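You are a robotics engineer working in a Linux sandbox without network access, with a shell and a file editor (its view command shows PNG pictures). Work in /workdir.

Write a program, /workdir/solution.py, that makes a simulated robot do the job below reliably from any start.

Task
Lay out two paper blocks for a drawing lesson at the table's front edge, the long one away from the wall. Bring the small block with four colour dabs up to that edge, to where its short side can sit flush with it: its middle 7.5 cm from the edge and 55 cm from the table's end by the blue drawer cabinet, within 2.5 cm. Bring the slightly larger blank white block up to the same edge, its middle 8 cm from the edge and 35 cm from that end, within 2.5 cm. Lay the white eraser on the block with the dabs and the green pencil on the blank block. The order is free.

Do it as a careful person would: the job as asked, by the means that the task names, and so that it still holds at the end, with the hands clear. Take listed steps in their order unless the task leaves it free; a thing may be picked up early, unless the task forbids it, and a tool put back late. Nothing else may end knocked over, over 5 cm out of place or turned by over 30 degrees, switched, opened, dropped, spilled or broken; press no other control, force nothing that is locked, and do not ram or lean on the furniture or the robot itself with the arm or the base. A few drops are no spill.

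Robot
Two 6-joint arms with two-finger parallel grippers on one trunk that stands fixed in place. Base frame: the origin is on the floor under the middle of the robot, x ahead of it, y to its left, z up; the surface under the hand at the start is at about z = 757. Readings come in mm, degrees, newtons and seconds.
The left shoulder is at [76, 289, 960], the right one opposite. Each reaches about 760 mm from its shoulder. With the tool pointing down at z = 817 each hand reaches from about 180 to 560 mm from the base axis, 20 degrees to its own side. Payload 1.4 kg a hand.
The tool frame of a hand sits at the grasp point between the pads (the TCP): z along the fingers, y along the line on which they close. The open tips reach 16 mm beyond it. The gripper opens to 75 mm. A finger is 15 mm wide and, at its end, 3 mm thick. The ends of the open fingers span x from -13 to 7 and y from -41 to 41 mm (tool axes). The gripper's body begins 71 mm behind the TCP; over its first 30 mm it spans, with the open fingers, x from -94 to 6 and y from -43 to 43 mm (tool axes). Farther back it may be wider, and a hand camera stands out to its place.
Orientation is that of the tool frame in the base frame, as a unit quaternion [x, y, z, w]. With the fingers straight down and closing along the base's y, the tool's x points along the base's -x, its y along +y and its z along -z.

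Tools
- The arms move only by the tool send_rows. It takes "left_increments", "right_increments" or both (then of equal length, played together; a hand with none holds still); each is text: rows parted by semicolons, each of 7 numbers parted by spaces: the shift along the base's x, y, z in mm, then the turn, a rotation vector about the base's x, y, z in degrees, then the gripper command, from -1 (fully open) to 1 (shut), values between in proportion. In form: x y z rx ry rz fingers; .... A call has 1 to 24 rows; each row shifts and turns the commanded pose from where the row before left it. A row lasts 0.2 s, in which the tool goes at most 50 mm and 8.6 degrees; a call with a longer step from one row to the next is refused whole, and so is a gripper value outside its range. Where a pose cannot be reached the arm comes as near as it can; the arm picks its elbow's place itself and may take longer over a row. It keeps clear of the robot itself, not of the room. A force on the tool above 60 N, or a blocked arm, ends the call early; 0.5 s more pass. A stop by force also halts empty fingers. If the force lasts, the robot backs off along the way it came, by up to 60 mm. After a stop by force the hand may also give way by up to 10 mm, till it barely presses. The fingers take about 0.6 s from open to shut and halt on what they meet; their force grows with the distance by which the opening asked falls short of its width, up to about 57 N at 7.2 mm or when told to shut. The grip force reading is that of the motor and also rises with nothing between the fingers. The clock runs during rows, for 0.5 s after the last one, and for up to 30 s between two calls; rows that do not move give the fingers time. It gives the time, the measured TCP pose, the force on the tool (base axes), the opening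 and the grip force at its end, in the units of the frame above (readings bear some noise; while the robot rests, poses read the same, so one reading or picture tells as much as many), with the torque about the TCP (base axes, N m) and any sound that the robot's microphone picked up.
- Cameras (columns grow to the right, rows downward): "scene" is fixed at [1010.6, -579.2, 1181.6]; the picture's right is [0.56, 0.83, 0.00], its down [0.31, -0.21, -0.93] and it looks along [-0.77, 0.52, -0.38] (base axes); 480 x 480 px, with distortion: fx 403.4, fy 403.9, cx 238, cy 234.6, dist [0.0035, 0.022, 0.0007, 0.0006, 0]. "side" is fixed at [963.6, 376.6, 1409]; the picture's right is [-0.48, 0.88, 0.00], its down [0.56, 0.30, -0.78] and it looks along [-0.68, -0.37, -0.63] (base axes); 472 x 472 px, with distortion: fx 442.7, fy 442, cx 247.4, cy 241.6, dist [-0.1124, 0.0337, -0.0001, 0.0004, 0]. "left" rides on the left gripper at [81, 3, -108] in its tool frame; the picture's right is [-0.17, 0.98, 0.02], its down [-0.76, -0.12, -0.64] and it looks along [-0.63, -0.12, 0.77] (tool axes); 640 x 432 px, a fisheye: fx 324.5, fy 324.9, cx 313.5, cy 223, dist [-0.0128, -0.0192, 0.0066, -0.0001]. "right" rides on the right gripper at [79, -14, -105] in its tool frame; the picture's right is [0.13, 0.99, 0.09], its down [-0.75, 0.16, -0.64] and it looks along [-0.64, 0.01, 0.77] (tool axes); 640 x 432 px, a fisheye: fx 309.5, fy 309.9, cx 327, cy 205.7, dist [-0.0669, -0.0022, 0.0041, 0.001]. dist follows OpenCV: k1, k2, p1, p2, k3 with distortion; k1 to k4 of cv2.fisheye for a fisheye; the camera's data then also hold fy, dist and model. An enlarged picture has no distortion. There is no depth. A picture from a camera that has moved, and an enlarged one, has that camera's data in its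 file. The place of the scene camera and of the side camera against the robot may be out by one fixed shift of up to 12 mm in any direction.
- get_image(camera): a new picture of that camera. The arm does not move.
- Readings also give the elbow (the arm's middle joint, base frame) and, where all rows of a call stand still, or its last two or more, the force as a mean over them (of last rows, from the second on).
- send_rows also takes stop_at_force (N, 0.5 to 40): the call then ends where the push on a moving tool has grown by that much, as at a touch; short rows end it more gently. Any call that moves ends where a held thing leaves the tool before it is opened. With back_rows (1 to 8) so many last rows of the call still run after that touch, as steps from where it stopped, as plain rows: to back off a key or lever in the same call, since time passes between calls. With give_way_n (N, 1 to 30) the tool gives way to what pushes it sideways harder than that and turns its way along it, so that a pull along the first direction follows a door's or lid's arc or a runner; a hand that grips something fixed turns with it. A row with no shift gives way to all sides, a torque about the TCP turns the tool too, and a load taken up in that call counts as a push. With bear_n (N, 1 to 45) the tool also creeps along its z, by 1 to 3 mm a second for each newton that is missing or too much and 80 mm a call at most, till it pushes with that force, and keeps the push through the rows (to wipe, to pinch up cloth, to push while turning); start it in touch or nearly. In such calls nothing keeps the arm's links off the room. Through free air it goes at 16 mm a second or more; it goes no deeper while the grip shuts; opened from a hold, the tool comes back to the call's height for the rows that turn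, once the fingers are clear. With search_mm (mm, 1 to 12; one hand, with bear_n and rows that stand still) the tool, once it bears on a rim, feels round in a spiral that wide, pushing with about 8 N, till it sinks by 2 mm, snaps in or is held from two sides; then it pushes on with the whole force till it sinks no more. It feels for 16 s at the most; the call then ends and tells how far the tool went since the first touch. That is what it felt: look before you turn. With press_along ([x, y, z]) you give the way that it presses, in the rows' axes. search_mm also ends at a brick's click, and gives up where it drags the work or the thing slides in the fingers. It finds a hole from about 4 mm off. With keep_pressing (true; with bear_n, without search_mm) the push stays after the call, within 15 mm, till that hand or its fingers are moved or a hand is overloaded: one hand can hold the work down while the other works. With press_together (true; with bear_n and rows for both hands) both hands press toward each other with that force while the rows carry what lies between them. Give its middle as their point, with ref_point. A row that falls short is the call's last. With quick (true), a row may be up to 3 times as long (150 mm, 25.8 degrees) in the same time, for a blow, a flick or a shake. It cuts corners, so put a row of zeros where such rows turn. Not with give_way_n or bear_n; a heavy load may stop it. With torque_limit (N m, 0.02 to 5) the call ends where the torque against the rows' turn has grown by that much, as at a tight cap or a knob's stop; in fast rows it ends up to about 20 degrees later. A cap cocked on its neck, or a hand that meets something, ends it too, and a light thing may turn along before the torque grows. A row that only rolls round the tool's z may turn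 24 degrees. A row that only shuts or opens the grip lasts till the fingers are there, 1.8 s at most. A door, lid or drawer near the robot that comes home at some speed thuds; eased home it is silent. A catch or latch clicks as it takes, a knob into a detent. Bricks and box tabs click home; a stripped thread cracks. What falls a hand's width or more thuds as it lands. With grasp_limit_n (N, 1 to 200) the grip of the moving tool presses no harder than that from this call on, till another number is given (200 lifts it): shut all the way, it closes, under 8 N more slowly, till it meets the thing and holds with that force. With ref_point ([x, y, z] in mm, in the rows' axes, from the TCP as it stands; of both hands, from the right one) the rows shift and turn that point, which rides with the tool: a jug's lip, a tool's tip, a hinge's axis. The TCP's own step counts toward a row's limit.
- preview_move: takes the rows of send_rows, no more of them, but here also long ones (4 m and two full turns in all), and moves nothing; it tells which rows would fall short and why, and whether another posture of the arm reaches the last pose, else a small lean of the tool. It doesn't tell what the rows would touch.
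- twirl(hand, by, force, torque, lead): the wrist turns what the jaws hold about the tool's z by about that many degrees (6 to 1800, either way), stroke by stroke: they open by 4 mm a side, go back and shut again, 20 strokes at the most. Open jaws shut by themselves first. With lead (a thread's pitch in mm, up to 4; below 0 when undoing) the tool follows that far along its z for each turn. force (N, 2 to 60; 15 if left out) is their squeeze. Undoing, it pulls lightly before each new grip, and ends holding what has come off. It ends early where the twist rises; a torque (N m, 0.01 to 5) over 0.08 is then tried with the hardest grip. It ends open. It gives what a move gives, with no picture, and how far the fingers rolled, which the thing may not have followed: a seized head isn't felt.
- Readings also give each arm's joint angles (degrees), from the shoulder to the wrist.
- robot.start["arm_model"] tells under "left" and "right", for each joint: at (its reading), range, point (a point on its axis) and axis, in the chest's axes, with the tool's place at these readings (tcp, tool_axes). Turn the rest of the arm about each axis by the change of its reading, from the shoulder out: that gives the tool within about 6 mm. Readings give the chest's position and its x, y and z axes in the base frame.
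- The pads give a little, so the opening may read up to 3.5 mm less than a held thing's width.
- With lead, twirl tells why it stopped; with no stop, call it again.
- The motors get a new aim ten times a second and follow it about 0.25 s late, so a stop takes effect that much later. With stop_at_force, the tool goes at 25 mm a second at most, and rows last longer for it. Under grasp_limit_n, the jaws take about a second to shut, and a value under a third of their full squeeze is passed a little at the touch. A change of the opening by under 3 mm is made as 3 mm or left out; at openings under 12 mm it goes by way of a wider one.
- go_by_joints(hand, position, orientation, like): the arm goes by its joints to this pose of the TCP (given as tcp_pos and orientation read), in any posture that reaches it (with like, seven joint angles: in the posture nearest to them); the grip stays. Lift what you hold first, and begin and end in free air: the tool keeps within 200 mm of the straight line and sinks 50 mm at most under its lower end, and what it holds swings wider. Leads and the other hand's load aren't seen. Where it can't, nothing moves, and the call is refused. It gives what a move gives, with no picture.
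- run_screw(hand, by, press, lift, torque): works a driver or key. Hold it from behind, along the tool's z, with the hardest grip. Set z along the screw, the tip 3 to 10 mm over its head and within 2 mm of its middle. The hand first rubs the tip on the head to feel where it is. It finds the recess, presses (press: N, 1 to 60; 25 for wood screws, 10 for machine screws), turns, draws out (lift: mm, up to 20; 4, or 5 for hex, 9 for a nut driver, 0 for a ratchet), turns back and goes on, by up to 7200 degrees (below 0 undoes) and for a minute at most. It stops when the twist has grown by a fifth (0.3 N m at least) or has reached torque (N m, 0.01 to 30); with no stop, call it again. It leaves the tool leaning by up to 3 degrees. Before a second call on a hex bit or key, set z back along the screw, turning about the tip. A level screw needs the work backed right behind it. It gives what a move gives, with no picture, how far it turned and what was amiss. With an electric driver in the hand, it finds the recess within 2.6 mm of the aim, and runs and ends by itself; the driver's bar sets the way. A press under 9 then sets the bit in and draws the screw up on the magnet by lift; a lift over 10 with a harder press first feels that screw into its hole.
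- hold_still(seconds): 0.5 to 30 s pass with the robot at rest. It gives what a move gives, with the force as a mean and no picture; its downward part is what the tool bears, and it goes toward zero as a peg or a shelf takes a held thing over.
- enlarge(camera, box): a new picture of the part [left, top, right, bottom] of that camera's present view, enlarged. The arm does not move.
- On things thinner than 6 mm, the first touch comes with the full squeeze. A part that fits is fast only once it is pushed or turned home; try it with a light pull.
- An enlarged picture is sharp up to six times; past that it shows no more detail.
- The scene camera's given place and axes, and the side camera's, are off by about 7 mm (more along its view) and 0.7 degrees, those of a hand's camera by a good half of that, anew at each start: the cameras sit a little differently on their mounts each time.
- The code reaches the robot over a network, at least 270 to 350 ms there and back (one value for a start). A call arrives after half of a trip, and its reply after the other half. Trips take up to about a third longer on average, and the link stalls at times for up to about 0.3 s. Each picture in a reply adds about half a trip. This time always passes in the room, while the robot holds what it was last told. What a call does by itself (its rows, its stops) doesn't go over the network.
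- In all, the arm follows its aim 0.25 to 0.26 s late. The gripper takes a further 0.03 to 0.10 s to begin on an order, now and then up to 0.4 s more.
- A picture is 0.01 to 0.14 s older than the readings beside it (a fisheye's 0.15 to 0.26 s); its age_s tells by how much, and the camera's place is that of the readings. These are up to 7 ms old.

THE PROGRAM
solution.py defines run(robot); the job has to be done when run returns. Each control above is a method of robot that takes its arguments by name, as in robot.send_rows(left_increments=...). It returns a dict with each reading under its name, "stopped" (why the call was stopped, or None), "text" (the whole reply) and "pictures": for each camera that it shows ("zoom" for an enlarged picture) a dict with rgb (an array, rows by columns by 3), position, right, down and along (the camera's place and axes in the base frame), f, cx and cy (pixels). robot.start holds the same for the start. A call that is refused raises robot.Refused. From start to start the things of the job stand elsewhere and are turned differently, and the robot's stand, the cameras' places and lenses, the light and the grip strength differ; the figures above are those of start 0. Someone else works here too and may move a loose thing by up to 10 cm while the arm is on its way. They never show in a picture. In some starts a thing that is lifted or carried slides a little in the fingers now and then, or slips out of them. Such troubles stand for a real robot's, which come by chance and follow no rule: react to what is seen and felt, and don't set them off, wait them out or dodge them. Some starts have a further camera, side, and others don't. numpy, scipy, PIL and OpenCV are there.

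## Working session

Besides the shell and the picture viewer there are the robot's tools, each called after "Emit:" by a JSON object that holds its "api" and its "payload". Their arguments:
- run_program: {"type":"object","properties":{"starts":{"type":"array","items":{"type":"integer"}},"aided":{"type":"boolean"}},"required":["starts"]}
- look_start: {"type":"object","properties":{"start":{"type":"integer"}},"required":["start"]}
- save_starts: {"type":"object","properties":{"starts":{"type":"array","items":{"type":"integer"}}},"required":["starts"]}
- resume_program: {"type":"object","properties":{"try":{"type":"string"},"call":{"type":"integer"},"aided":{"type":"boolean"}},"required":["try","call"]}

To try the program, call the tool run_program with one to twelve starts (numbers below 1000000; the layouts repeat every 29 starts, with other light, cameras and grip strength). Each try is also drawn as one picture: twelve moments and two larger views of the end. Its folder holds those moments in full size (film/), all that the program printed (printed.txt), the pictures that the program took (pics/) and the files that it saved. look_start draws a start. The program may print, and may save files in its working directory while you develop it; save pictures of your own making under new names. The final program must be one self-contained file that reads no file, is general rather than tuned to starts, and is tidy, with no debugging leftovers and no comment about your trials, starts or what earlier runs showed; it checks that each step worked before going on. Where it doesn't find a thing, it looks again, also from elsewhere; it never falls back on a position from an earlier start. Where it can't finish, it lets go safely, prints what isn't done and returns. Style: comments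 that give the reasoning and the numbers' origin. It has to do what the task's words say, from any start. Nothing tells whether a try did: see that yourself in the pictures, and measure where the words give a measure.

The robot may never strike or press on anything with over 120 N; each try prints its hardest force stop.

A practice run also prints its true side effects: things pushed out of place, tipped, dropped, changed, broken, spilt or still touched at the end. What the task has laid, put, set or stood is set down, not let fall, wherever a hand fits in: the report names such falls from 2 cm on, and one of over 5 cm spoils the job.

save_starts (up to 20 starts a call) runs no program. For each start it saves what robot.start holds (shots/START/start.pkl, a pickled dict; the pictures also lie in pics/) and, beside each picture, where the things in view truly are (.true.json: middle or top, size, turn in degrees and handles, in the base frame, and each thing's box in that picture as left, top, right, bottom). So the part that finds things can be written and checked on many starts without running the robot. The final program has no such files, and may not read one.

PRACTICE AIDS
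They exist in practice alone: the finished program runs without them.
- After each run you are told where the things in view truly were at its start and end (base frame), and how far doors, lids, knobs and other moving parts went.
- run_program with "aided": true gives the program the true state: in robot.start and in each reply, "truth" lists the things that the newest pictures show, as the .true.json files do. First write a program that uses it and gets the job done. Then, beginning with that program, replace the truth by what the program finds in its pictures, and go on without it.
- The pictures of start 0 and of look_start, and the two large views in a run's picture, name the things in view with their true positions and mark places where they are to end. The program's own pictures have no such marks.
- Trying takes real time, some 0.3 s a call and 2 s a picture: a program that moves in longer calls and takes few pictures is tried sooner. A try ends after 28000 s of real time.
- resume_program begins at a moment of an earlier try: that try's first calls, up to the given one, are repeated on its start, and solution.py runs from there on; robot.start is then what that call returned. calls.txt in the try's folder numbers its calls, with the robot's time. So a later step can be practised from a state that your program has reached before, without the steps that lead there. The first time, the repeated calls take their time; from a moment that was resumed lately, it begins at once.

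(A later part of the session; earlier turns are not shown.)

```bash
cd /workdir && cat src/c_world.py src/d_hand.py
```

```text
# ----------------------------------------------------------------------------------- the fit

class Fit:
    """Unknowns with Gaussian priors, solved against measurements by robust least squares."""

    def __init__(self):
        self.values, self.prior, self.spread = np.zeros(0), np.zeros(0), np.zeros(0)
        self.measurements = {}

    def unknowns(self, guess, spread):
        index = len(self.values) + np.arange(len(spread))
        guess = np.broadcast_to(guess, len(spread))
        self.values, self.prior = np.r_[self.values, guess], np.r_[self.prior, guess]
        self.spread = np.r_[self.spread, spread]
        return index

    def measure(self, key, index, misfit):
        """Add misfit(values), in standard deviations, which depends on the unknowns in index."""
        self.measurements[key] = {"index": index, "misfit": misfit, "at": np.inf}

    def solve(self):
        for leniency in (100, 30, 10, 4, 3, 3):  # outliers lose their weight step by step
            matrix = np.diag(self.spread ** -2.0)
            pull = (self.prior - self.values) / self.spread ** 2
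            for entry in self.measurements.values():
                index = entry["index"]
                if np.abs(self.values[index] - entry["at"]).max() > 1.0:
                    self._linearise(entry)
                misfit = entry["value"] + entry["slopes"] @ (self.values[index] - entry["at"])
                weighted = entry["slopes"].T / (1 + (misfit / leniency) ** 2)
                matrix[np.ix_(index, index)] += weighted @ entry["slopes"]
                pull[index] -= weighted @ misfit
            self.values = self.values + np.linalg.solve(matrix, pull)

    def _linearise(self, entry):
        entry["at"], entry["value"] = self.values[entry["index"]], entry["misfit"](self.values)
        columns = []
        for i in entry["index"]:
            nudged = self.values.copy()
            nudged[i] += 0.01
            columns.append((entry["misfit"](nudged) - entry["value"]) / 0.01)
        entry["slopes"] = np.array(columns).T


class World:
    """What is known of the table, the things on it and the errors of the arms' readings."""

    # The table's front edge and cabinet end in table axes, each with the top to its left.
    EDGES = np.array([[[0, 0], [0, -1300]], [[600, 0], [0, 0]]], float)
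    # Spreads of the joints' lasting error and of their play; the light wrist joints make most
    # of the tool's 2 to 6 degrees.
    JOINT_ERROR = (1.0, 0.7, 0.7, 2.5, 2.5, 2.5)
    JOINT_PLAY = (0.2, 0.2, 0.2, 0.8, 0.8, 0.8)

    def __init__(self, start):
        self.fit = Fit()
        # A loose first guess of the corner, yaw and height of a table that stands before the
        # robot; it only tells where to begin the search for the edges.
        self.table_index = self.fit.unknowns((270, 500, 0, 760), (100, 100, 10, 12))
        self.chains, self.arm_index, self.mount_index = {}, {}, {}
        for side in ("left", "right"):
            self.chains[side] = Chain(start, side)
            self.arm_index[side] = self.fit.unknowns(0, self.JOINT_ERROR)
            self.mount_index[side] = self.fit.unknowns(0, (2.5,) * 3 + (0.3,) * 3)
        self.growth_index = {name: self.fit.unknowns(0, (1.5, 1.5)) for name in BLOCKS}
        self.block_index = {}  # x, y and yaw of each block since it last moved
        self.last_seen = {}  # places, in table axes, of things that are not in the fit
        self.play_index, self.lines = {}, {}  # by picture

    @property
    def table(self):
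        return self._place(self.fit.values, self.table_index)

    @property
    def height(self):
        return self.fit.values[self.table_index[3]]

    @staticmethod
    def _place(values, index):
        return Place(values[index[:2]], values[index[2]])

    def place(self, name):
        """Where a thing was last seen or left, or None."""
        if name in self.block_index:
            return self._place(self.fit.values, self.block_index[name])
        if name in self.last_seen:
            xy, yaw = self.last_seen[name]
            return Place(to_base(self.table, xy), yaw + self.table.yaw)
        return None

    def note(self, name, place):
        """A thing is about here now; earlier pictures no longer tell its place."""
        self.block_index.pop(name, None)
        self.last_seen[name] = Place(to_local(self.table, place.xy), place.yaw - self.table.yaw)

    def surface(self, xy):
        """The height at a point of the table, or of the block that lies there."""
        for name in BLOCKS:
            if self.place(name) and outside_by(self.place(name), SIZE[name], xy) < 0:
                return self.height + SIZE[name][2]
        return self.height

    def clearance(self, xy, names):
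        """How far points are from the nearest of these things; 100 at the most."""
        return np.min([np.full(np.shape(xy)[:-1], 100.0)] + [
            outside_by(self.place(name), SIZE[name], xy) for name in names if self.place(name)], 0)

    def goal(self, block):
        return Place(to_base(self.table, GOAL[block]), self.table.yaw)

    def joint_errors(self, side):
        return self.fit.values[self.arm_index[side]]

    def _camera(self, values, picture):
        chain, mount = self.chains[picture.side], values[self.mount_index[picture.side]]
        joints = picture.joints[chain.real]
        error = values[self.arm_index[picture.side]] + values[self.play_index[picture]]
        (read, read_rot, _), (tcp, rot, _) = chain.forward(joints), chain.forward(joints + error)
        return (tcp + rot @ (read_rot.T @ (picture.given_position - read) + mount[:3]),
                rot @ turn(mount[3:]) @ read_rot.T @ picture.given_axes)

    def _misfit(self, values, picture):
        """By how many pixels the ends of the lines in a picture miss their edges."""
        position, camera_axes = self._camera(values, picture)
        misses = [np.zeros(0)]
        for name, index, number, rays in self.lines[picture]:
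            place, z = self._place(values, index), values[self.table_index[3]]
            if name in BLOCKS:
                size = SIZE[name][:2] + values[self.growth_index[name]]
                edge = at_height(sides(place, size)[number], z + SIZE[name][2])
            else:
                edge = at_height(to_base(place, self.EDGES[number]), z)
            misses.append(rays @ (unit(np.cross(*(edge - position))) @ camera_axes))
        return np.concatenate(misses) * picture.focal[0]

    def _refit(self, picture):
        index = [self.table_index, self.arm_index[picture.side], self.mount_index[picture.side],
                 self.play_index[picture], *self.growth_index.values(),
                 *(line[1] for line in self.lines[picture])]
        while True:
            self.fit.measure(picture, np.unique(np.concatenate(index)),
                             lambda values: self._misfit(values, picture) / 0.6)
            self.fit.solve()
            misses = np.abs(self._misfit(self.fit.values, picture))
            if misses.max(initial=0) < 2.5:
                break
            del self.lines[picture][np.argmax(misses) // 2]  # it belongs to something else
        picture.position, picture.axes = self._camera(self.fit.values, picture)

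    def see_table(self, picture, reach=20, slant=6):
        """Fit a picture to the table's edges; gives the numbers of those that it shows."""
        if picture not in self.play_index:
            self.play_index[picture] = self.fit.unknowns(0, self.JOINT_PLAY)
        picture.position, picture.axes = self._camera(self.fit.values, picture)
        # The table's edges are strong, and a block beside one must not pass for it.
        allowed = picture.bounds_top & (picture.strength > 0.03)
        points = picture.on_plane(picture.edge_rays, self.height)
        for name in BLOCKS:
            if self.place(name) is not None:
                allowed &= outside_by(self.place(name), SIZE[name], points) > 25
        # Far off, 1.5 degrees of error shift an edge a long way over the plane.
        height = picture.position[2] - self.height
        squares = ((points - picture.position[:2]) ** 2).sum(axis=1)
        reach = reach + np.minimum(np.radians(1.5) * squares / height, 90)
        self.lines[picture] = []
        for number, edge in enumerate(to_base(self.table, self.EDGES)):
            # From low beyond an edge, the top's face (some 30 mm) looks as wide as a top.
            beyond = max(0, (to_local(self.table, picture.position[:2]) * (-1, 1))[number])
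            if picture.focal[0] * 30 * beyond / (beyond ** 2 + height ** 2) > 18:
                continue
            line = find_line(picture, edge, self.height, reach, slant, allowed)
            if line and line[1] > 60:
                self.lines[picture].append(("table", self.table_index, number, line[0]))
        self._refit(picture)
        return [line[2] for line in self.lines[picture]]

    def see(self, picture, name):
        """Find a thing in a picture that is fitted to the table; tells whether it is there."""
        known = self.place(name)
        if name in BLOCKS:
            places = find_blocks(picture, name, self.height + SIZE[name][2], known, self.table)
            return any(self._fit_block(picture, name, place) for place in places)
        find = find_eraser if name == ERASER else find_pencil
        place = find(picture, self.surface(known.xy) if known else self.height, known, self.table)
        if place:
            self.note(name, place)
        return place is not None

    def _fit_block(self, picture, name, place):
        """Add a block's sides to the fit; a long and a short one at least must hold there."""
        index, known = self.block_index.get(name), self.place(name)
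        if known:
            place = Place(place.xy, known.yaw + wrap(place.yaw - known.yaw))
        lines = {number: find_line(picture, side, self.height + SIZE[name][2], 9, 8)
                 for number, side in enumerate(sides(place, SIZE[name]))}
        lines = {number: line[0] for number, line in lines.items() if line}
        if len({number % 2 for number in lines}) < 2:
            return False
        # Within 30 mm it is taken as unmoved, which ties the pictures together, if that fits.
        unmoved = [index] if index is not None and alike(place, known, 30, 8) else []
        for index in unmoved + [None]:
            if index is None:
                index = self.fit.unknowns(np.r_[place.xy, place.yaw], (50, 50, 20))
            others = list(self.lines[picture])
            self.lines[picture] += [(name, index, *line) for line in lines.items()]
            self._refit(picture)
            kept = [line[2] for line in self.lines[picture] if line[1] is index]
            if (len({number % 2 for number in kept}) == 2
                    and len(self.lines[picture]) >= len(others) + len(lines) - 1):
                self.block_index[name] = index
                return True
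            self.lines[picture] = others
            self._refit(picture)
        return False
# --------------------------------------------------------------------------------- the hands

class Hand:
    """One arm. Its poses are the true ones, by the fit, of the middle between the fingertips."""

    def __init__(self, robot, world, side):
        self.robot, self.world, self.side = robot, world, side
        self.chain = world.chains[side]
        self.shoulder = self.chain.points[0, :2]
        self.reading = robot.start
        self.aim = self.read_pose  # the commanded TCP pose, which the soft arm trails
        self.gap = FULL_GAP
        self.load = None  # the thing in the jaws

    @property
    def read_pose(self):
        return (np.array(self.reading[f"{self.side}_tcp_pos"], float),
                Rotation.from_quat(self.reading[f"{self.side}_orientation"]).as_matrix())

    @property
    def pose(self):
        joints = np.array(self.reading[f"{self.side}_joint angles"])[self.chain.real]
        model, model_rot, _ = self.chain.forward(joints)
        true, true_rot, _ = self.chain.forward(joints + self.world.joint_errors(self.side))
        tcp, rot = self.read_pose
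        rot = true_rot @ model_rot.T @ rot
        return tcp + true - model + rot @ FINGERTIP, rot

    @property
    def lag(self):
        """How far the tool is above its command; in touch, each mm presses with 0.5 to 1 N."""
        return self.read_pose[0][2] - self.aim[0][2]

    @property
    def holds(self):
        # The pencil, the thinnest load, may read 3.5 mm under its 7.
        return self.load is not None and self.reading[f"{self.side}_finger_gap"] > 3

    def bearing(self, xy):
        return heading(xy[:2] - self.shoulder)

    def joints_for(self, tip, rot, margin):
        offsets = self.world.joint_errors(self.side)
        return self.chain.inverse(tip - rot @ FINGERTIP, rot, offsets, margin)

    def reaches(self, poses):
        return all(self.joints_for(tip, rot, 5) is not None for tip, rot in poses)

    def leanings(self, xy, yaw):
        """Orientations of this yaw from upright to leaning outward, which lengthens the reach."""
        for lean in range(0, 40, 3):  # any further, and the camera nears the table
            yield (turn(np.r_[-lean * axes(self.bearing(xy))[1], 0])
                   @ turn(yaw * UP) @ POINTING_DOWN)

    def nudge(self, shift=(0, 0, 0), spin=(0, 0, 0), step=35, still=0):
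        """Shift and turn the command, by step mm and 7 degrees a row at the most."""
        count = int(max(np.linalg.norm(shift) / step, np.linalg.norm(spin) / 7)) + 1
        count = min(count, 24 - still)
        fingers = 1 - 2 * self.gap / FULL_GAP
        rows = [np.r_[shift, spin] / count] * count + [np.zeros(6)] * still
        text = "; ".join(" ".join(f"{value:.3f}" for value in (*row, fingers)) for row in rows)
        # 20 N holds these light things many times over; empty jaws are quicker with no limit.
        self.reading = self.robot.send_rows(**{f"{self.side}_increments": text},
                                            grasp_limit_n=20 if self.load else 200)
        stopped = self.reading["stopped"]
        if not stopped and "out of reach" not in self.reading["text"]:
            self.aim = (self.aim[0] + shift, turn(spin) @ self.aim[1])
            return True
        self.aim = self.read_pose  # the robot starts anew from where it got to
        if stopped and "left the tool" not in stopped:
            raise Unfinished(f"the {self.side} hand was stopped: {stopped}")
        return False

    def go(self, tip, rot, gap=None, step=35):
        """Move in a straight line through free air, and come to rest."""
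        joints = self.joints_for(tip, rot, 1)
        if joints is None:
            raise Unfinished(f"a pose is out of the {self.side} hand's reach")
        tcp, rot, _ = self.chain.forward(joints)
        still = 1 if gap in (None, self.gap) else 4
        self.gap = self.gap if gap is None else gap
        for _ in range(2):
            if self.nudge(tcp - self.aim[0], turn_between(self.aim[1], rot), step, still):
                break
            self.check_load()

    def check_load(self):
        if self.load and not self.holds:
            raise Unfinished(f"the {self.load} is not in the jaws")

    def steer(self, tip, rot, rise, gain):
        """Add a share of the tool's sideways and angular error to the command."""
        now, now_rot = self.pose
        error = tip - now - (rot - now_rot) @ FINGERTIP
        self.nudge(np.r_[gain * error[:2], rise], gain * turn_between(now_rot, rot), step=10)

    def touch(self, tip, rot):
        """Come down until the fingertips, or what they hold, meet the surface at tip.

        The force reading is mostly friction, so the touch is told by the tool's staying behind.
        """
        self.go(tip + 20 * UP, rot, step=15)
        lags = []
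        for _ in range(20):
            above = self.pose[0][2] - tip[2]
            self.steer(tip, rot, -4, 0.6 if above > 10 and len(lags) < 4 else 0)
            self.check_load()
            lags.append(self.lag)
            # Friction alone holds the arm back by up to 5 mm in two steps; high above the
            # surface it takes more to be sure.
            if len(lags) > 2 and lags[-1] - lags[-3] > 5 and (above < 8 or lags[-1] - lags[0] > 10):
                return
            if above < -15:
                break
        raise Unfinished(f"the {self.side} hand met no surface")

    def unload(self):
        """Take up the arm's spring, so that nothing is flicked or rubbed along."""
        tcp, rot = self.read_pose
        self.nudge(tcp - self.aim[0] - 6 * UP, turn_between(self.aim[1], rot), step=10)
        self.nudge(8 * UP)
        for _ in range(6):
            if self.read_pose[0][2] > tcp[2] + 1.5:
                break
            self.nudge(3 * UP)

    def set_gap(self, gap):
        self.gap = gap
        self.nudge(still=5)

    def picture(self):
        data = self.robot.get_image(camera=self.side)["pictures"][self.side]
        return Picture(data, self.side, self.reading)
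```

```bash
cd /workdir && cat src/e_job.py; cat src/z_debug.py; cat ed.py; cat score.py; cat brief.py; cat show.py
```

```text
# ----------------------------------------------------------------------------------- the job

class Job:
    """One hand works at a time; the other waits at its own side."""

    HOVER = 50  # the last look before a touch; here a degree of error makes only 1 mm
    # A load clears a block's 8 mm in spite of the arm's sag, yet cannot fall far if it slips.
    CARRY = 24
    JAWS = {ERASER: 44, PENCIL: 32}  # 12 mm to spare on either side

    def __init__(self, robot):
        self.robot, self.world = robot, World(robot.start)
        self.left, self.right = (Hand(robot, self.world, side) for side in ("left", "right"))
        self.hand = self.right

    # Looking

    def park(self):
        """Wait high before the shoulder, over the floor or the table's edge."""
        self.hand.go(np.r_[self.hand.shoulder * (1, 1.1) + (190, 0), self.world.height + 210],
                     POINTING_DOWN, gap=0)

    def use(self, hand):
        if hand is not self.hand:
            self.park()
            self.hand = hand

    def nearest_hand(self, *points):
        """The hand with the shortest reach to all the points; in doubt, the one at work."""
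        return min(self.left, self.right, key=lambda hand: max(
            distance(hand.shoulder, xy) for xy in points) - 40 * (hand is self.hand))

    def look_at(self, xy, away, yaw=None):
        """Point the shut fingers at a spot from this far, so that they do not hide it."""
        hand, spot = self.hand, np.r_[xy, self.world.height]
        for rot in hand.leanings(xy, hand.bearing(xy) if yaw is None else yaw):
            if hand.reaches([(spot - away * rot[:, 2], rot)]):
                hand.go(spot - away * rot[:, 2], rot, gap=0)
                return True
        return False

    def look(self, names=tuple(SIZE), **search):
        """Take a picture; gives those of the named things that it shows."""
        picture = self.hand.picture()
        self.world.see_table(picture, **search)
        return [name for name in names if self.world.see(picture, name)]

    def survey(self):
        """Find the table's corner, then follow its front edge with each hand."""
        world = self.world
        self.use(self.left)
        for x, y, yaw in ((250, 260, 0), (300, 340, 0), (220, 340, 15), (300, 180, -15)):
            self.hand.go(np.array([x, y, world.height + 225]), turn(yaw * UP) @ POINTING_DOWN, 0)
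            picture = self.hand.picture()
            if len(world.see_table(picture, reach=150, slant=15)) == 2:
                break
        else:
            raise Unfinished("the table's corner by the cabinet was not found")
        for name in SIZE:
            world.see(picture, name)
        # Views at several wrist angles separate the joints' errors. Both hands see the blocks,
        # which ties the right one to the far corner.
        for hand, along, yaw in ((self.left, -180, 20), (self.left, -450, -20),
                                 (self.right, -850, 0), (self.right, -600, 20)):
            self.use(hand)
            if self.look_at(to_base(world.table, (50, along)), 220, yaw):
                self.look(reach=60, slant=12)

    def find(self, name):
        """Look for a thing where it was last, then round about, then all along the table."""
        world, known = self.world, self.world.place(name)
        spots = [to_base(world.table, (inward, along))
                 for inward in (170, 70, 270) for along in range(-120, -1100, -230)]
        views = [(xy, 220) for xy in spots]
        if known:
            nearby = [(known.xy + shift, 220) for shift in ((0, 0), (-50, 90), (50, -90))]
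            views = [(known.xy, 140)] + nearby + views
        for xy, away in views:
            self.use(self.nearest_hand(xy))
            if self.look_at(xy, away) and name in self.look():
                return
        raise Unfinished(f"the {name} was not found")

    def reach(self, name, plan):
        """Put the fingers down at a thing as plan() says, following it if someone moves it."""
        hand, world = self.hand, self.world
        doubted = None
        for _ in range(5):
            before = world.place(name)
            tip, rot, gap = plan()
            hand.go(tip + self.HOVER * UP, rot, gap)
            if not self.look([name]):
                break
            if not alike(world.place(name), before, 15, 12):
                continue
            before = world.place(name)
            hand.touch(*plan()[:2])
            # The eraser shows badly in the hand's shadow; the jaws' gap will tell instead. A
            # thing found unmoved after a doubt was only badly seen, too.
            if (name == ERASER or alike(before, doubted, 10, 8)
                    or self.look([name]) and alike(world.place(name), before, 18, 15)):
                return
            doubted = before
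            world.note(name, before)
            self.rise()
        raise Unfinished(f"the {name} is not where it was seen")

    def rise(self):
        self.hand.unload()
        self.hand.nudge(self.HOVER * UP, step=20)

    # Sliding a block

    def route(self, name):
        """Places of a block, 15 mm apart, on a short way to its goal past the other things."""
        world = self.world
        start, goal = world.place(name), world.goal(name)
        others = [other for other in SIZE if other != name and not self.rides(other, name)]
        inward, along = to_local(world.table, start.xy)

        def through(corner):
            way = np.array([start.xy, corner, goal.xy])
            gone = np.r_[0, np.cumsum(np.linalg.norm(np.diff(way, axis=0), axis=1))]
            shares = np.linspace(0, 1, int(gone[-1] / 15) + 3)[1:]
            return [Place(np.array([np.interp(share * gone[-1], gone, axis) for axis in way.T]),
                          start.yaw + share * wrap(goal.yaw - start.yaw)) for share in shares]

        def cost(places):
            room = [world.clearance(area_points(place, SIZE[name], 7), others).min()
                    for place in places]
            return len(places) + np.maximum(10 - np.array(room), 0).sum()

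        # No detour leads further in, where the sketchbook lies, or out over the edge.
        corners = [to_base(world.table, (x, y)) for x in np.linspace(90, max(inward, 90), 5)
                   for y in np.linspace(along, 2 * GOAL[name][1] - along, 9)]
        return min((through(corner) for corner in [(start.xy + goal.xy) / 2] + corners), key=cost)

    def rides(self, item, block):
        place = self.world.place(item)
        return item in LIES_ON and place is not None and self.world.clearance(place.xy, [block]) < 0

    def plan_press(self, name):
        """Spread fingertips on the near half of a block, so that it trails them steadily."""
        hand, world, place = self.hand, self.world, self.world.place(name)
        for along in (-25, -45, 0, 25, 45):
            xy = to_base(Place(place.xy, wrap(place.yaw)), (along, 0))
            tip = np.r_[xy, world.height + SIZE[name][2]]
            # Closing across the arm's plane keeps both fingertips level at any lean.
            for yaw in (hand.bearing(xy), wrap(place.yaw)):
                fingers = to_base(Place(xy, yaw), [(0, FULL_GAP / 2), (0, -FULL_GAP / 2)])
                if world.clearance(fingers, LIES_ON).min() < 12:
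                    continue
                for rot in hand.leanings(xy, yaw):
                    above = tip + (self.HOVER + 15) * UP
                    if hand.reaches([(above, rot), carried(above, rot, place, world.goal(name))]):
                        return tip, rot, FULL_GAP
        raise Unfinished(f"the {name} is out of reach")

    def slide(self, name):
        world = self.world
        self.use(self.nearest_hand(world.place(name).xy, world.goal(name).xy))
        self.reach(name, lambda: self.plan_press(name))
        hand = self.hand
        riders = [item for item in LIES_ON if self.rides(item, name)]
        hand.nudge(-4 * UP, still=1)  # some 10 N: the pads grip paper better than the table does
        for _ in range(3):
            start, (tip, rot) = world.place(name), hand.pose
            places = self.route(name)
            for place in places + places[-1:] * 2:  # the arm trails, so let it catch up
                hand.steer(*carried(tip, rot, start, place), rise=0, gain=1)
                world.note(name, place)
            for item in riders:
                xy, yaw = world.place(item)
                world.note(item, Place(to_base(place, to_local(start, xy)),
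                                       yaw + place.yaw - start.yaw))
            if not self.look([name]) or alike(world.place(name), world.goal(name), 4, 3):
                break
        self.rise()
        world.note(name, world.place(name))

    # Laying the eraser or the pencil

    def plan_grip(self, name):
        """Fingertips on the surface beside a thing's middle, or as near it as there is room."""
        hand, world, place = self.hand, self.world, self.world.place(name)
        gap, options = self.JAWS[name], []
        for along in np.linspace(-0.25, 0.25, 7) * SIZE[name][0]:
            for across in (0, -5, 5):
                xy = to_base(place, (along, across))
                fingers = to_base(Place(xy, place.yaw), [(0, gap / 2), (0, -gap / 2)])
                beside = [other for other in SIZE
                          if other != name and world.clearance(xy, [other]) > 0]
                crowding = max(0, 8 - world.clearance(fingers, beside).min())
                options.append((10 * crowding + abs(along) + 4 * abs(across), xy))
        xy = min(options, key=lambda option: option[0])[1]
        tip = np.r_[xy, world.surface(xy)]
        # Of the two ways round, the one with the camera toward the shoulder; in doubt, as now.
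        middle = hand.bearing(xy)
        middle += np.clip(wrap(heading(-hand.pose[1][:, 0]) - middle, 360), -10, 10)
        for rot in hand.leanings(xy, middle + wrap(place.yaw - middle)):
            if hand.reaches([(tip + (self.HOVER + 10) * UP, rot)]):
                return tip, rot, gap
        raise Unfinished(f"the {name} is out of reach")

    def plan_release(self, name):
        """The pose that centres the held thing on its block, level as it was picked up."""
        hand, world = self.hand, self.world
        (tip, rot), block = hand.pose, world.place(LIES_ON[name])
        tip = np.r_[tip[:2], world.surface(block.xy)]
        # The jaws have centred and squared the thing, but not shifted it lengthwise.
        jaws = Place(tip[:2], heading(rot[:, 1]) - 90)
        held = Place(to_base(jaws, (to_local(jaws, world.place(name).xy)[0], 0)), jaws.yaw)
        # The pencil is longer than the block but fits along a diagonal.
        slants = (-33, 33, 147, -147) if name == PENCIL else (0, 90, -90, 180)
        for slant in sorted(slants, key=lambda angle: abs(
                wrap(block.yaw + angle - hand.bearing(block.xy), 360))):
            pose = carried(tip, rot, held, Place(block.xy, block.yaw + slant), period=360)
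            if hand.reaches([pose, (pose[0] + (self.HOVER + 10) * UP, pose[1])]):
                return pose
        raise Unfinished(f"the {LIES_ON[name]} is out of reach")

    def lay(self, name):
        world = self.world
        self.use(self.nearest_hand(world.place(name).xy, world.place(LIES_ON[name]).xy))
        self.reach(name, lambda: self.plan_grip(name))
        hand = self.hand
        hand.load = name
        hand.set_gap(0)
        hand.check_load()
        (start, start_rot), (end, end_rot) = hand.pose, self.plan_release(name)
        hand.unload()
        level = start[2] - world.surface(start[:2]) + world.height + self.CARRY
        spin, count = turn_between(start_rot, end_rot), int(distance(start, end) / 50) + 2
        for share in np.linspace(0, 1, count + 1):
            tip = start + share * (end - start)
            hand.steer(tip, turn(share * spin) @ start_rot, level - hand.pose[0][2], gain=1)
            self.note_load()
            hand.check_load()
        hand.touch(end, end_rot)
        self.release()
        world.note(name, Place(world.place(LIES_ON[name]).xy, world.place(name).yaw))

    def note_load(self):
        tip, rot = self.hand.pose
        self.world.note(self.hand.load, Place(tip[:2], heading(rot[:, 1]) - 90))

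    def release(self):
        """Let go of what has been set down; fingers that still pressed would drag the block."""
        hand = self.hand
        self.note_load()
        hand.unload()
        hand.load = None
        hand.set_gap(hand.reading[f"{hand.side}_finger_gap"] + 16)
        hand.nudge(self.HOVER * UP, step=12)
        for block in BLOCKS:
            if self.world.clearance(hand.pose[0][:2], [block]) < 0:
                self.world.note(block, self.world.place(block))

    # The whole

    def back_off(self):
        """After a failed step: set down what is held, and get clear of the table."""
        hand = self.hand
        tip, rot = hand.pose
        if hand.holds:
            hand.touch(np.r_[tip[:2], self.world.surface(tip[:2])], rot)
            self.release()
        hand.load = None
        if hand.pose[0][2] < self.world.height + self.HOVER:
            self.rise()

    def in_place(self, name, shift=8, angle=6):
        place = self.world.place(name)
        if place is None:
            return False
        if name in BLOCKS:
            return alike(place, self.world.goal(name), shift, angle)
        # Well on the block: all of the eraser, and the middle three quarters of the pencil.
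        part = area_points(place, np.multiply(SIZE[name], 0.75 if name == PENCIL else 1.2), 10)
        return self.world.clearance(part, [LIES_ON[name]]).max() < 0

    def settle(self, name):
        """Move a thing till a fresh picture shows it in place; tells whether one was needed."""
        for attempt in range(7):
            try:
                self.find(name)
                # Aim well within the task's 25 mm, but do not fuss for ever.
                if self.in_place(name, *((8, 6) if attempt < 3 else (15, 12))):
                    return attempt > 0
                if attempt < 6:
                    (self.slide if name in BLOCKS else self.lay)(name)
            except (Unfinished, self.robot.Refused) as trouble:
                print(f"{name}: {trouble}")
                self.back_off()
        raise Unfinished(f"the {name} could not be put in place")

    def do(self):
        self.survey()
        for name in SIZE:
            if self.world.place(name) is None:
                self.find(name)
        for _ in range(4):  # till one whole round finds nothing to do
            if not any([self.settle(name) for name in (BLANK, DABBED, ERASER, PENCIL)]):
                return


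def carried(tip, rot, start, end, period=180.0):
    """The pose of a hand that goes along with a thing from one place to another."""
    spin = turn(wrap(end.yaw - start.yaw, period) * UP)
    return np.r_[end.xy, 0] + spin @ (tip - np.r_[start.xy, 0]), spin @ rot


def run(robot):
    job = Job(robot)
    try:
        job.do()
    except (Unfinished, robot.Refused) as trouble:
        print(f"Not finished: {trouble}")
        job.back_off()
    job.park()


# ---- development only
import pickle as _pk, time as _time, traceback as _tb
np.set_printoptions(precision=1, suppress=True, linewidth=220)
_OUT = open('out.txt', 'w'); _LOG = []; _run = run; _print = print
def _p(*a): _print(*a, file=_OUT, flush=True)
def print(*a): _print(*a); _p('PRINT', *a)
def _f(v):
    if isinstance(v, Place): return '(%.0f %.0f %.1f)' % (*v.xy, v.yaw)
    if isinstance(v, np.ndarray): return '' if v.ndim == 2 else str(v)
    if isinstance(v, (tuple, list)): return '[' + ' '.join(_f(x) for x in v) + ']'
    return '' if callable(v) else str(v)
class _Rec:
    def __init__(s, r): s.r = r; s.start = r.start; s.Refused = r.Refused; _LOG.append(('start', {}, r.start))
    def __getattr__(s, n):
        def f(**k):
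            r = getattr(s.r, n)(**k); _LOG.append((n, k, r)); return r
        return f
def _wrap(c, n, after=None, before=False):
    g = getattr(c, n)
    def f(s, *a, **k):
        if before: _p(n.upper(), _f(a), 'call', len(_LOG))
        r = g(s, *a, **k)
        if after: after(s, a, r)
        return r
    setattr(c, n, f)
def _nudged(s, a, r):
    R = s.reading; h = s.side
    _p('    ', h[0], 't', R['t'], 'tip', s.pose[0], 'lag', s.read_pose[0] - s.aim[0], turn_between(s.aim[1], s.read_pose[1]), 'F', np.array(R[h + '_wrist_force']), 'gap', R[h + '_finger_gap'], R[h + '_gripper_force'], R['stopped'] or '', '' if r else 'RESET', *[l for l in R['text'].split('\n') if 'reach' in l or 'sound' in l or 'heard' in l])
def _seen(s, a, r):
    if r: p = s.place(a[1]); _p('      saw', a[1], _f(p), 'table', _f(Place(to_local(s.table, p.xy), wrap(p.yaw - s.table.yaw))), len([l for l in s.lines[a[0]] if l[0] == a[1]]))
    _LOG[-1][1].setdefault('seen', {})[a[1]] = (r, s.place(a[1]) and tuple(s.place(a[1]))); _LOG[-1][1].update(cam=(a[0].position, a[0].axes), table=tuple(s.table), z=s.height)
def _tab(s, a, r):
    _p('   PIC', len(_LOG) - 1, a[0].side, 'edges', r, 'table', _f(s.table), '%.1f' % s.height, 'dq', s.joint_errors(a[0].side)); _LOG[-1][1].update(cam=(a[0].position, a[0].axes), table=tuple(s.table), z=s.height)
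_wrap(Hand, 'nudge', _nudged); _wrap(World, 'see', _seen); _wrap(World, 'see_table', _tab)
for _n in ('find', 'slide', 'lay', 'release', 'back_off', 'rise', 'park'): _wrap(Job, _n, before=True)
_wrap(Hand, 'touch', lambda s, a, r: _p('  TOUCHED', s.pose[0] - a[0], 'lean %.0f' % np.degrees(np.arccos(-a[1][2, 2] * .999))), True)
_wrap(Job, 'route', lambda s, a, r: _p('  ROUTE', _f([Place(to_local(s.world.table, p.xy), p.yaw) for p in r])))
def run(robot):
    try: _run(_Rec(robot))
    except Exception: _p(_tb.format_exc()); raise
    finally: _p('CPU', _time.process_time(), 'calls', len(_LOG)); _pk.dump(_LOG, open('rec.pkl', 'wb'))
def sub(f,*pairs):
    s=open(f'src/{f}.py').read()
    for a,b in zip(pairs[::2],pairs[1::2]):
        assert a in s,(f,a)
        s=s.replace(a,b)
    open(f'src/{f}.py','w').write(s)
def between(f,a,b,new):
    s=open(f'src/{f}.py').read(); i=s.index(a); j=s.index(b,i) if b else len(s)
    open(f'src/{f}.py','w').write(s[:i]+new+s[j:])
"""stdin lines: start  dab_x dab_y  tab_x tab_y tab_yaw  bl_x bl_y"""
import sys,numpy as np
import clean as S
for l in sys.stdin:
    s,dx,dy,tx,ty,a,bx,by=map(float,l.split()); t=S.Place(S.to_base(S.Place(np.array([tx,ty]),a+90),(-130,850)),a+90)
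    d=S.to_local(t,(dx,dy))-(75,-550); b=S.to_local(t,(bx,by))-(80,-350)
    print('%d dabbed %+.0f %+.0f (%.0f)  blank %+.0f %+.0f (%.0f)'%(s,*d,np.hypot(*d),*b,np.hypot(*b)))
import sys,glob,re
for d in [d for a in sys.argv[1:] for d in sorted(glob.glob(f'runs/{a}' if '_' in a else f'runs/{a}_*'),key=lambda s:int(s.split('start')[1]))]:
    o=[]
    for l in open(d+'/out.txt'):
        w=l.split()
        if not w: continue
        if w[0] in('FIND','SLIDE','LAY'): o.append(' '+(w[0][0].lower() if w[0]=='FIND' else w[0][0])+w[1][1])
        elif w[0]=='PIC': o.append('.')
        elif w[0]=='TOUCHED':
            v=[float(x) for x in re.findall(r'-?\d+\.?\d*',l)]; o.append('T' if abs(v[2])<5.5 and (v[0]**2+v[1]**2)<49 else 'T(%.0f,%.0f,%.0f)'%tuple(v[:3]))
        elif w[0]=='ROUTE': o.append('r')
        elif w[0]=='RISE': o.append('^')
        elif w[0]=='RELEASE': o.append('o')
        elif w[0]=='PRINT': o.append(' <'+' '.join(w[1:]).split(': ',1)[-1][:60]+'>')
        elif 'RESET' in l: o.append('!')
        elif w[0]=='Traceback': o.append(' CRASH')
    print(d[5:],''.join(o))
"""show.py run [picture call numbers...]: overlay montage"""
import sys,pickle,types,numpy as np,cv2,mont
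import clean as S
def load(run): return pickle.load(open(f'runs/{run}/rec.pkl','rb'))
def picture(L,i):
    n,k,r=L[i]; h=k['camera']
    st=[x[2] for x in L[:i] if x[0]=='start' or h+'_increments' in x[1]][-1]
    P=S.Picture(r['pictures'][h],h,st)
    if 'cam' in k: P.position,P.axes=k['cam']
    return P
def overlay(L,i):
    n,k,r=L[i]; P=picture(L,i); im=r['pictures'][k['camera']]['rgb'][...,::-1].copy()
    def seg(a,z,col):
        u=P.pixels(S.at_height(np.linspace(a[0],a[1],40),z)); cv2.polylines(im,[np.int32(u*8)],False,col,1,cv2.LINE_AA,3)
    for e in S.to_base(S.Place(*k['table']),S.World.EDGES): seg(e,k['z'],(255,0,0))
    for nm,(ok,p) in k.get('seen',{}).items():
        if p:
            for e in S.sides(S.Place(*p),S.SIZE[nm]): seg(e,k['z']+S.SIZE[nm][2],(0,200,0) if ok else (0,0,255))
    return im
if __name__=='__main__':
    I=[];Lb=[]
    for a in sys.argv[1:]:
        run,_,sel=a.partition(':'); L=load(run)
        ids=[i for i,x in enumerate(L) if x[0]=='get_image']
        if '-' in sel: lo,hi=map(int,sel.split('-')); ids=[i for i in ids if lo<=i<=hi]
        elif sel: ids=list(map(int,sel.split(',')))
        I+=[overlay(L,i) for i in ids]; Lb+=[f'{run[4:]} {i}' for i in ids]
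    n=len(I); w,c=(640,2) if n<=4 else (480,3) if n<=9 else (400,4) if n<=16 else (360,5)
    mont.mont(I[:30],min(c,n),w,w*27//40,lab=Lb)
```

```bash
cd /workdir && export OMP_NUM_THREADS=1 OPENBLAS_NUM_THREADS=1 && python3 brief.py 007 && grep -v '^     [lr] t' runs/007_start9/out.txt | head -70; cat rp.py; nproc; ls runs
```

```text
007_start5 ..... fp. fb. Sb.T.r.^ fb. fd. Sd.T.r.^ fd. fe. Le.TTo fe. fp. Lp.T.To fp. fb. fd. fe. fp.
007_start9 ..... fd.. fb. Sb.T.r.^ fb. fd. Sd..T.r.^ fd. Sd.T.r.^ fd. Sd.T.r.^ fd. Sd.T.r.^ fd. Sd.T.r.^ fd. Sd.T.r.^ fd. fe. Le.TTo fe. fp. Lp.T.To fp. fb. fd. fe. fp.
007_start14 ..... fb. Sb.T(0,0,13).r.r.r.^ fb. fd. Sd.T(-0,-0,8).r.r.^ fd. fe. Le.T(-0,-1,7)T(2,2,7)o fe. fp. Lp.T(-2,0,7).T(2,-1,6)o fp. fb. fd. fe. fp.
007_start16 ..... fb. Sb.T(2,0,-7).^. <the blank block is not where it was seen> fb.... Sb.T.r.r.^ fb. fd. Sd.T.r.^ fd. fe. Le.TTo fe. fp. Lp.T.To fp. fb. fd. fe. fp.
007_start24 ..... fb. Sb.T.r.^ fb. fd. Sd.T.r.^ fd. fe. Le.TTo fe. fp. Lp.T.To fp. fb. fd. fe. fp.
007_start25 ..... fb.. fe... fb. Sb.T.r.r.r.^ fb. fd. Sd.T(1,0,-6).r.^ fd. fe. Le.T(1,0,-6)To fe. fp. Lp.T.To fp. fb. fd. fe. fp.
PARK [] call 1
   PIC 3 left edges [0, 1] table (319 562 -1.5) 761.1 dq [-0.  -0.1 -0.1 -1.2  0.3  0.2]
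      saw pencil (521 365 -77.1) table (207 -192 -75.6) 0
   PIC 5 left edges [0, 1] table (332 541 -1.9) 758.5 dq [-0.  -0.2 -0.2 -2.4 -1.2 -1. ]
      saw blank block (521 157 -1.4) table (193 -373 0.0) 4
      saw pencil (551 336 -73.8) table (219 -194 -72.4) 0
   PIC 7 left edges [0, 1] table (338 535 -1.5) 752.4 dq [-0.1 -0.3 -0.3 -2.8 -2.4 -0.9]
      saw blank block (520 156 -2.0) table (192 -369 -0.0) 4
      saw pencil (549 336 -74.3) table (215 -188 -72.4) 0
PARK [] call 8
   PIC 10 right edges [0] table (340 532 -1.8) 754.7 dq [ 0.2  0.   0.1  1.3  0.2 -1. ]
      saw eraser (394 -177 42.0) table (76 -706 43.8) 0
   PIC 12 right edges [0] table (340 532 -1.7) 754.7 dq [-0.1  0.   0.1  1.   1.5 -1.3]
      saw eraser (394 -170 42.0) table (76 -699 43.7) 0
FIND [dabbed block] call 13
PARK [] call 13
   PIC 15 left edges [1] table (339 532 -1.7) 754.6 dq [-0.2 -0.1 -0.3 -3.  -2.7 -1.3]
      saw blank block (520 158 -1.8) table (192 -370 -0.0) 4
      saw pencil (550 338 -73.7) table (216 -189 -71.9) 0
   PIC 17 left edges [0, 1] table (340 534 -1.8) 754.0 dq [-0.2 -0.1 -0.3 -2.9 -2.7 -1.4]
      saw blank block (521 157 -1.7) table (193 -371 0.0) 4
      saw dabbed block (565 -117 -10.0) table (245 -643 -8.3) 4
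      saw eraser (393 -192 48.0) table (75 -724 49.7) 0
      saw pencil (550 339 -73.9) table (216 -188 -72.1) 0
FIND [blank block] call 18
   PIC 19 left edges [0, 1] table (340 533 -1.8) 754.4 dq [-0.2 -0.1 -0.3 -2.9 -2.6 -1.3]
      saw blank block (520 157 -1.9) table (192 -370 -0.0) 4
      saw dabbed block (564 -118 -10.1) table (245 -643 -8.2) 4
      saw eraser (391 -193 48.0) table (75 -724 49.9) 0
      saw pencil (550 338 -73.9) table (216 -188 -72.0) 0
SLIDE [blank block] call 20
   PIC 21 left edges [0, 1] table (341 533 -1.9) 753.7 dq [-0.3  0.  -0.3 -3.  -2.7 -1.4]
      saw blank block (521 156 -1.9) table (192 -370 -0.0) 4
TOUCH [[495.6 157.3 761.2] ] call 22
  TOUCHED [ 0.7 -0.2  2.6] lean 3
   PIC 31 left edges [] table (341 533 -1.9) 753.2 dq [-0.3  0.1 -0.3 -3.1 -2.7 -1.4]
      saw blank block (518 157 -1.8) table (192 -368 0.1) 4
  ROUTE [(179 -366 -1.8) (167 -364 -1.8) (154 -362 -1.8) (142 -360 -1.8) (130 -358 -1.9) (117 -356 -1.9) (105 -354 -1.9) (92 -352 -1.9) (80 -350 -1.9)]
   PIC 44 left edges [0, 1] table (339 532 -1.9) 760.1 dq [-0.3 -0.4 -0.7 -2.1 -2.7 -1.4]
      saw blank block (409 180 -1.9) table (81 -351 0.0) 3
RISE [] call 45
FIND [blank block] call 50
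   PIC 51 left edges [0, 1] table (340 533 -1.9) 757.2 dq [-0.3 -0.3 -0.3 -2.6 -2.8 -1.5]
      saw blank block (408 181 -1.9) table (80 -349 0.0) 4
      saw dabbed block (562 -116 -10.1) table (244 -641 -8.2) 3
      saw eraser (389 -186 48.0) table (74 -717 49.9) 0
      saw pencil (548 339 -73.9) table (215 -187 -71.9) 0
FIND [dabbed block] call 52
PARK [] call 52
   PIC 54 right edges [] table (340 533 -1.9) 757.2 dq [-0.1  0.   0.1  1.2  1.6 -1.1]
      saw dabbed block (565 -105 -10.2) table (253 -622 -7.3) 3
SLIDE [dabbed block] call 55
   PIC 56 right edges [1] table (345 527 -3.4) 757.5 dq [-0.5  0.8  0.4  3.4  2.6  0. ]
      saw dabbed block (552 -118 -11.5) table (248 -629 -7.7) 4
   PIC 58 right edges [1] table (347 525 -3.9) 757.6 dq [-1.   0.8  0.3  4.5  2.4  0.1]
      saw dabbed block (550 -119 -11.9) table (248 -628 -7.9) 4
TOUCH [[ 526.  -113.9  765.8] ] call 59
  TOUCHED [-1.8 -0.7 -4. ] lean 7
   PIC 67 right edges [1] table (348 525 -4.1) 757.7 dq [-1.   0.9  0.3  4.8  2.3  0.2]
      saw dabbed block (551 -120 -11.9) table (248 -629 -7.9) 3
  ROUTE [(235 -623 -11.4) (223 -618 -10.8) (211 -612 -10.2) (198 -606 -9.7) (186 -601 -9.1) (174 -595 -8.5) (161 -589 -8.0) (149 -584 -7.4) (137 -578 -6.8) (124 -573 -6.3) (112 -567 -5.7) (100 -561 -5.1) (87 -556 -4.6) (75 -550 -4.0)]
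   PIC 85 right edges [0, 1] table (348 522 -4.5) 758.5 dq [-2.4  0.8  0.1  5.2  2.1 -0.9]
      saw dabbed block (379 -34 -4.2) table (73 -553 0.0) 4
RISE [] call 86
FIND [dabbed block] call 91
   PIC 92 right edges [0, 1] table (347 523 -4.2) 759.2 dq [-2.1  0.7  0.1  5.1  2.2 -0.9]
      saw blank block (401 167 -4.4) table (80 -350 -0.1) 3
      saw dabbed block (396 -36 -5.0) table (90 -553 -0.7) 4
SLIDE [dabbed block] call 93
   PIC 94 right edges [0] table (348 522 -4.3) 759.4 dq [-2.   0.6  0.2  5.   2.3 -0.7]
"""Offline replay of the vision on the aided logs and on recorded runs."""
import sys,pickle,glob,time,numpy as np,cv2,mont
import clean as S
from replay import NM,ttable,draw
def replay(f,verbose=0):
    L=pickle.load(open(f,'rb')); W=S.World(L[0]); ims=[];lab=[];first={'left':150,'right':60}; out=[]; t0=time.process_time(); tt,z=ttable(L[1]['all']); tt=S.Place(*tt)
    for i,r in enumerate(L[1:]):
        h=r['hand']; tag=r['tag']; tg=[k for k,v in NM.items() if tag.endswith(v)]
        TP={n:S.Place(S.to_local(tt,r['all'][v]['centre'][:2]),r['all'][v]['yaw']+(90 if n in S.BLOCKS else 0)-tt.yaw) for n,v in NM.items()}
        if tag.startswith(('held','over')): continue
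        if tag.startswith(('drag','after','laid')):
            p=TP[tg[0]]; W.note(tg[0],S.Place(S.to_base(W.table,p.xy+5),p.yaw+W.table.yaw))
            if tag.startswith('drag') and L[i+2]['tag'].startswith('drag'): continue
        P=S.Picture(r['pictures'][h],h,r['state'])
        e=W.see_table(P,first[h],15) if first[h] else W.see_table(P); first[h]=0
        names=list(NM) if P.position[2]-W.height>220 else tg
        seen=[n for n in names if W.see(P,n)]
        s=''; bad=False
        for n in NM:
            if n in seen:
                p=W.place(n); d=S.to_local(W.table,p.xy)-TP[n].xy; a=S.wrap(p.yaw-W.table.yaw-TP[n].yaw); s+=' | %s %4.0f %4.0f %3.0f'%(n[:3],*d,a); bad|=i>4 and (np.linalg.norm(d)>(22 if n==S.PENCIL else 15) or abs(a)>10) or np.linalg.norm(d)>40
            else: s+=' | %s      -       '%n[:3]; bad|=n in tg
        if verbose or bad:
            out.append('%2d %s %-14s %-6s %s'%(i,h[0],tag[:14],e,s)); ims.append(draw(W,P,r['pictures'][h]['rgb'],seen)); lab.append(f'{f[5:-8]} {i} {tag}')
    out.append(f'== {f[5:-8]} table {W.table.xy-tt.xy} {W.table.yaw-tt.yaw:.1f} z {W.height-z:.1f} {time.process_time()-t0:.0f}s')
    return out,ims,lab
if __name__=='__main__':
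    from multiprocessing import Pool
    cv2.setNumThreads(1)
    v=int(sys.argv[1]); F=[f for a in sys.argv[2:] for f in sorted(glob.glob(f'runs/{a}/log.pkl'))]; I=[];Lb=[]
    for o,i,l in Pool(2,maxtasksperchild=1).starmap(replay,[(f,v) for f in F],1): print('\n'.join(o)); I+=i;Lb+=l
    if I: mont.mont(I[:16],4,440,297,lab=Lb)
1
003_start0
004_start0
004_start12
004_start16
004_start25
004_start5
004_start9
005_start10
005_start14
005_start23
005_start24
005_start27
005_start28
005_start4
005_start8
006_start0
006_start5
007_start14
007_start16
007_start24
007_start25
007_start5
007_start9
```

```bash
cd /workdir && export OMP_NUM_THREADS=1 OPENBLAS_NUM_THREADS=1 && grep -v '^     [lr] t' runs/007_start9/out.txt | sed -n 70,110p | cut -c1-150; python3 show.py 007_start9:3,10,12,85,92,94 007_start14:3,5,7
```

```text
   PIC 94 right edges [0] table (348 522 -4.3) 759.4 dq [-2.   0.6  0.2  5.   2.3 -0.7]
      saw dabbed block (395 -36 -4.9) table (90 -553 -0.6) 4
TOUCH [[370.5 -33.5 767.6] ] call 95
  TOUCHED [ 2.3  1.5 -2.8] lean 3
   PIC 105 right edges [0, 1] table (348 522 -4.3) 759.8 dq [-2.1  0.6  0.3  4.9  2.3 -0.8]
      saw dabbed block (381 -34 -4.7) table (75 -552 -0.3) 3
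  ROUTE [(75 -551 -4.5) (75 -550 -4.3)]
   PIC 111 right edges [0, 1] table (347 522 -4.3) 760.0 dq [-2.1  0.6  0.3  4.9  2.3 -0.8]
      saw dabbed block (380 -33 -4.6) table (75 -550 -0.2) 3
RISE [] call 112
FIND [dabbed block] call 115
   PIC 116 right edges [0, 1] table (347 522 -4.4) 760.1 dq [-2.1  0.6  0.3  5.   2.3 -0.9]
      saw blank block (401 166 -4.5) table (80 -350 -0.1) 3
      saw dabbed block (396 -36 -4.8) table (91 -552 -0.4) 4
SLIDE [dabbed block] call 117
   PIC 118 right edges [0] table (347 521 -4.3) 760.1 dq [-2.1  0.6  0.3  5.   2.3 -0.8]
      saw dabbed block (396 -35 -4.8) table (90 -552 -0.4) 4
TOUCH [[370.9 -33.2 768.2] ] call 119
  TOUCHED [ 0.2 -0.3 -3.3] lean 3
   PIC 129 right edges [0, 1] table (348 522 -4.3) 760.2 dq [-2.1  0.5  0.4  4.9  2.3 -0.9]
      saw dabbed block (381 -33 -4.6) table (75 -551 -0.3) 3
  ROUTE [(75 -550 -4.5) (75 -550 -4.3)]
   PIC 135 right edges [0, 1] table (348 522 -4.3) 760.3 dq [-2.1  0.5  0.4  4.9  2.3 -0.9]
      saw dabbed block (380 -35 -4.6) table (75 -553 -0.1) 3
RISE [] call 136
FIND [dabbed block] call 139
   PIC 140 right edges [0, 1] table (348 522 -4.4) 759.7 dq [-2.2  0.5  0.4  5.   2.3 -0.9]
      saw blank block (401 166 -4.6) table (81 -350 -0.2) 3
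      saw dabbed block (396 -36 -4.8) table (91 -553 -0.4) 4
SLIDE [dabbed block] call 141
   PIC 142 right edges [0] table (348 522 -4.4) 759.6 dq [-2.2  0.5  0.4  4.9  2.3 -0.9]
      saw dabbed block (396 -36 -4.8) table (91 -553 -0.4) 4
TOUCH [[371.1 -33.9 767.6] ] call 143
  TOUCHED [-0.3  0.6 -2.7] lean 3
   PIC 153 right edges [0, 1] table (348 522 -4.4) 759.7 dq [-2.2  0.5  0.5  4.9  2.3 -0.9]
      saw dabbed block (380 -33 -4.6) table (75 -551 -0.2) 3
  ROUTE [(75 -551 -4.5) (75 -550 -4.4)]
   PIC 159 right edges [0, 1] table (348 522 -4.4) 759.8 dq [-2.2  0.5  0.5  4.9  2.3 -0.9]
      saw dabbed block (380 -34 -4.6) table (75 -551 -0.2) 3
RISE [] call 160
FIND [dabbed block] call 164
```

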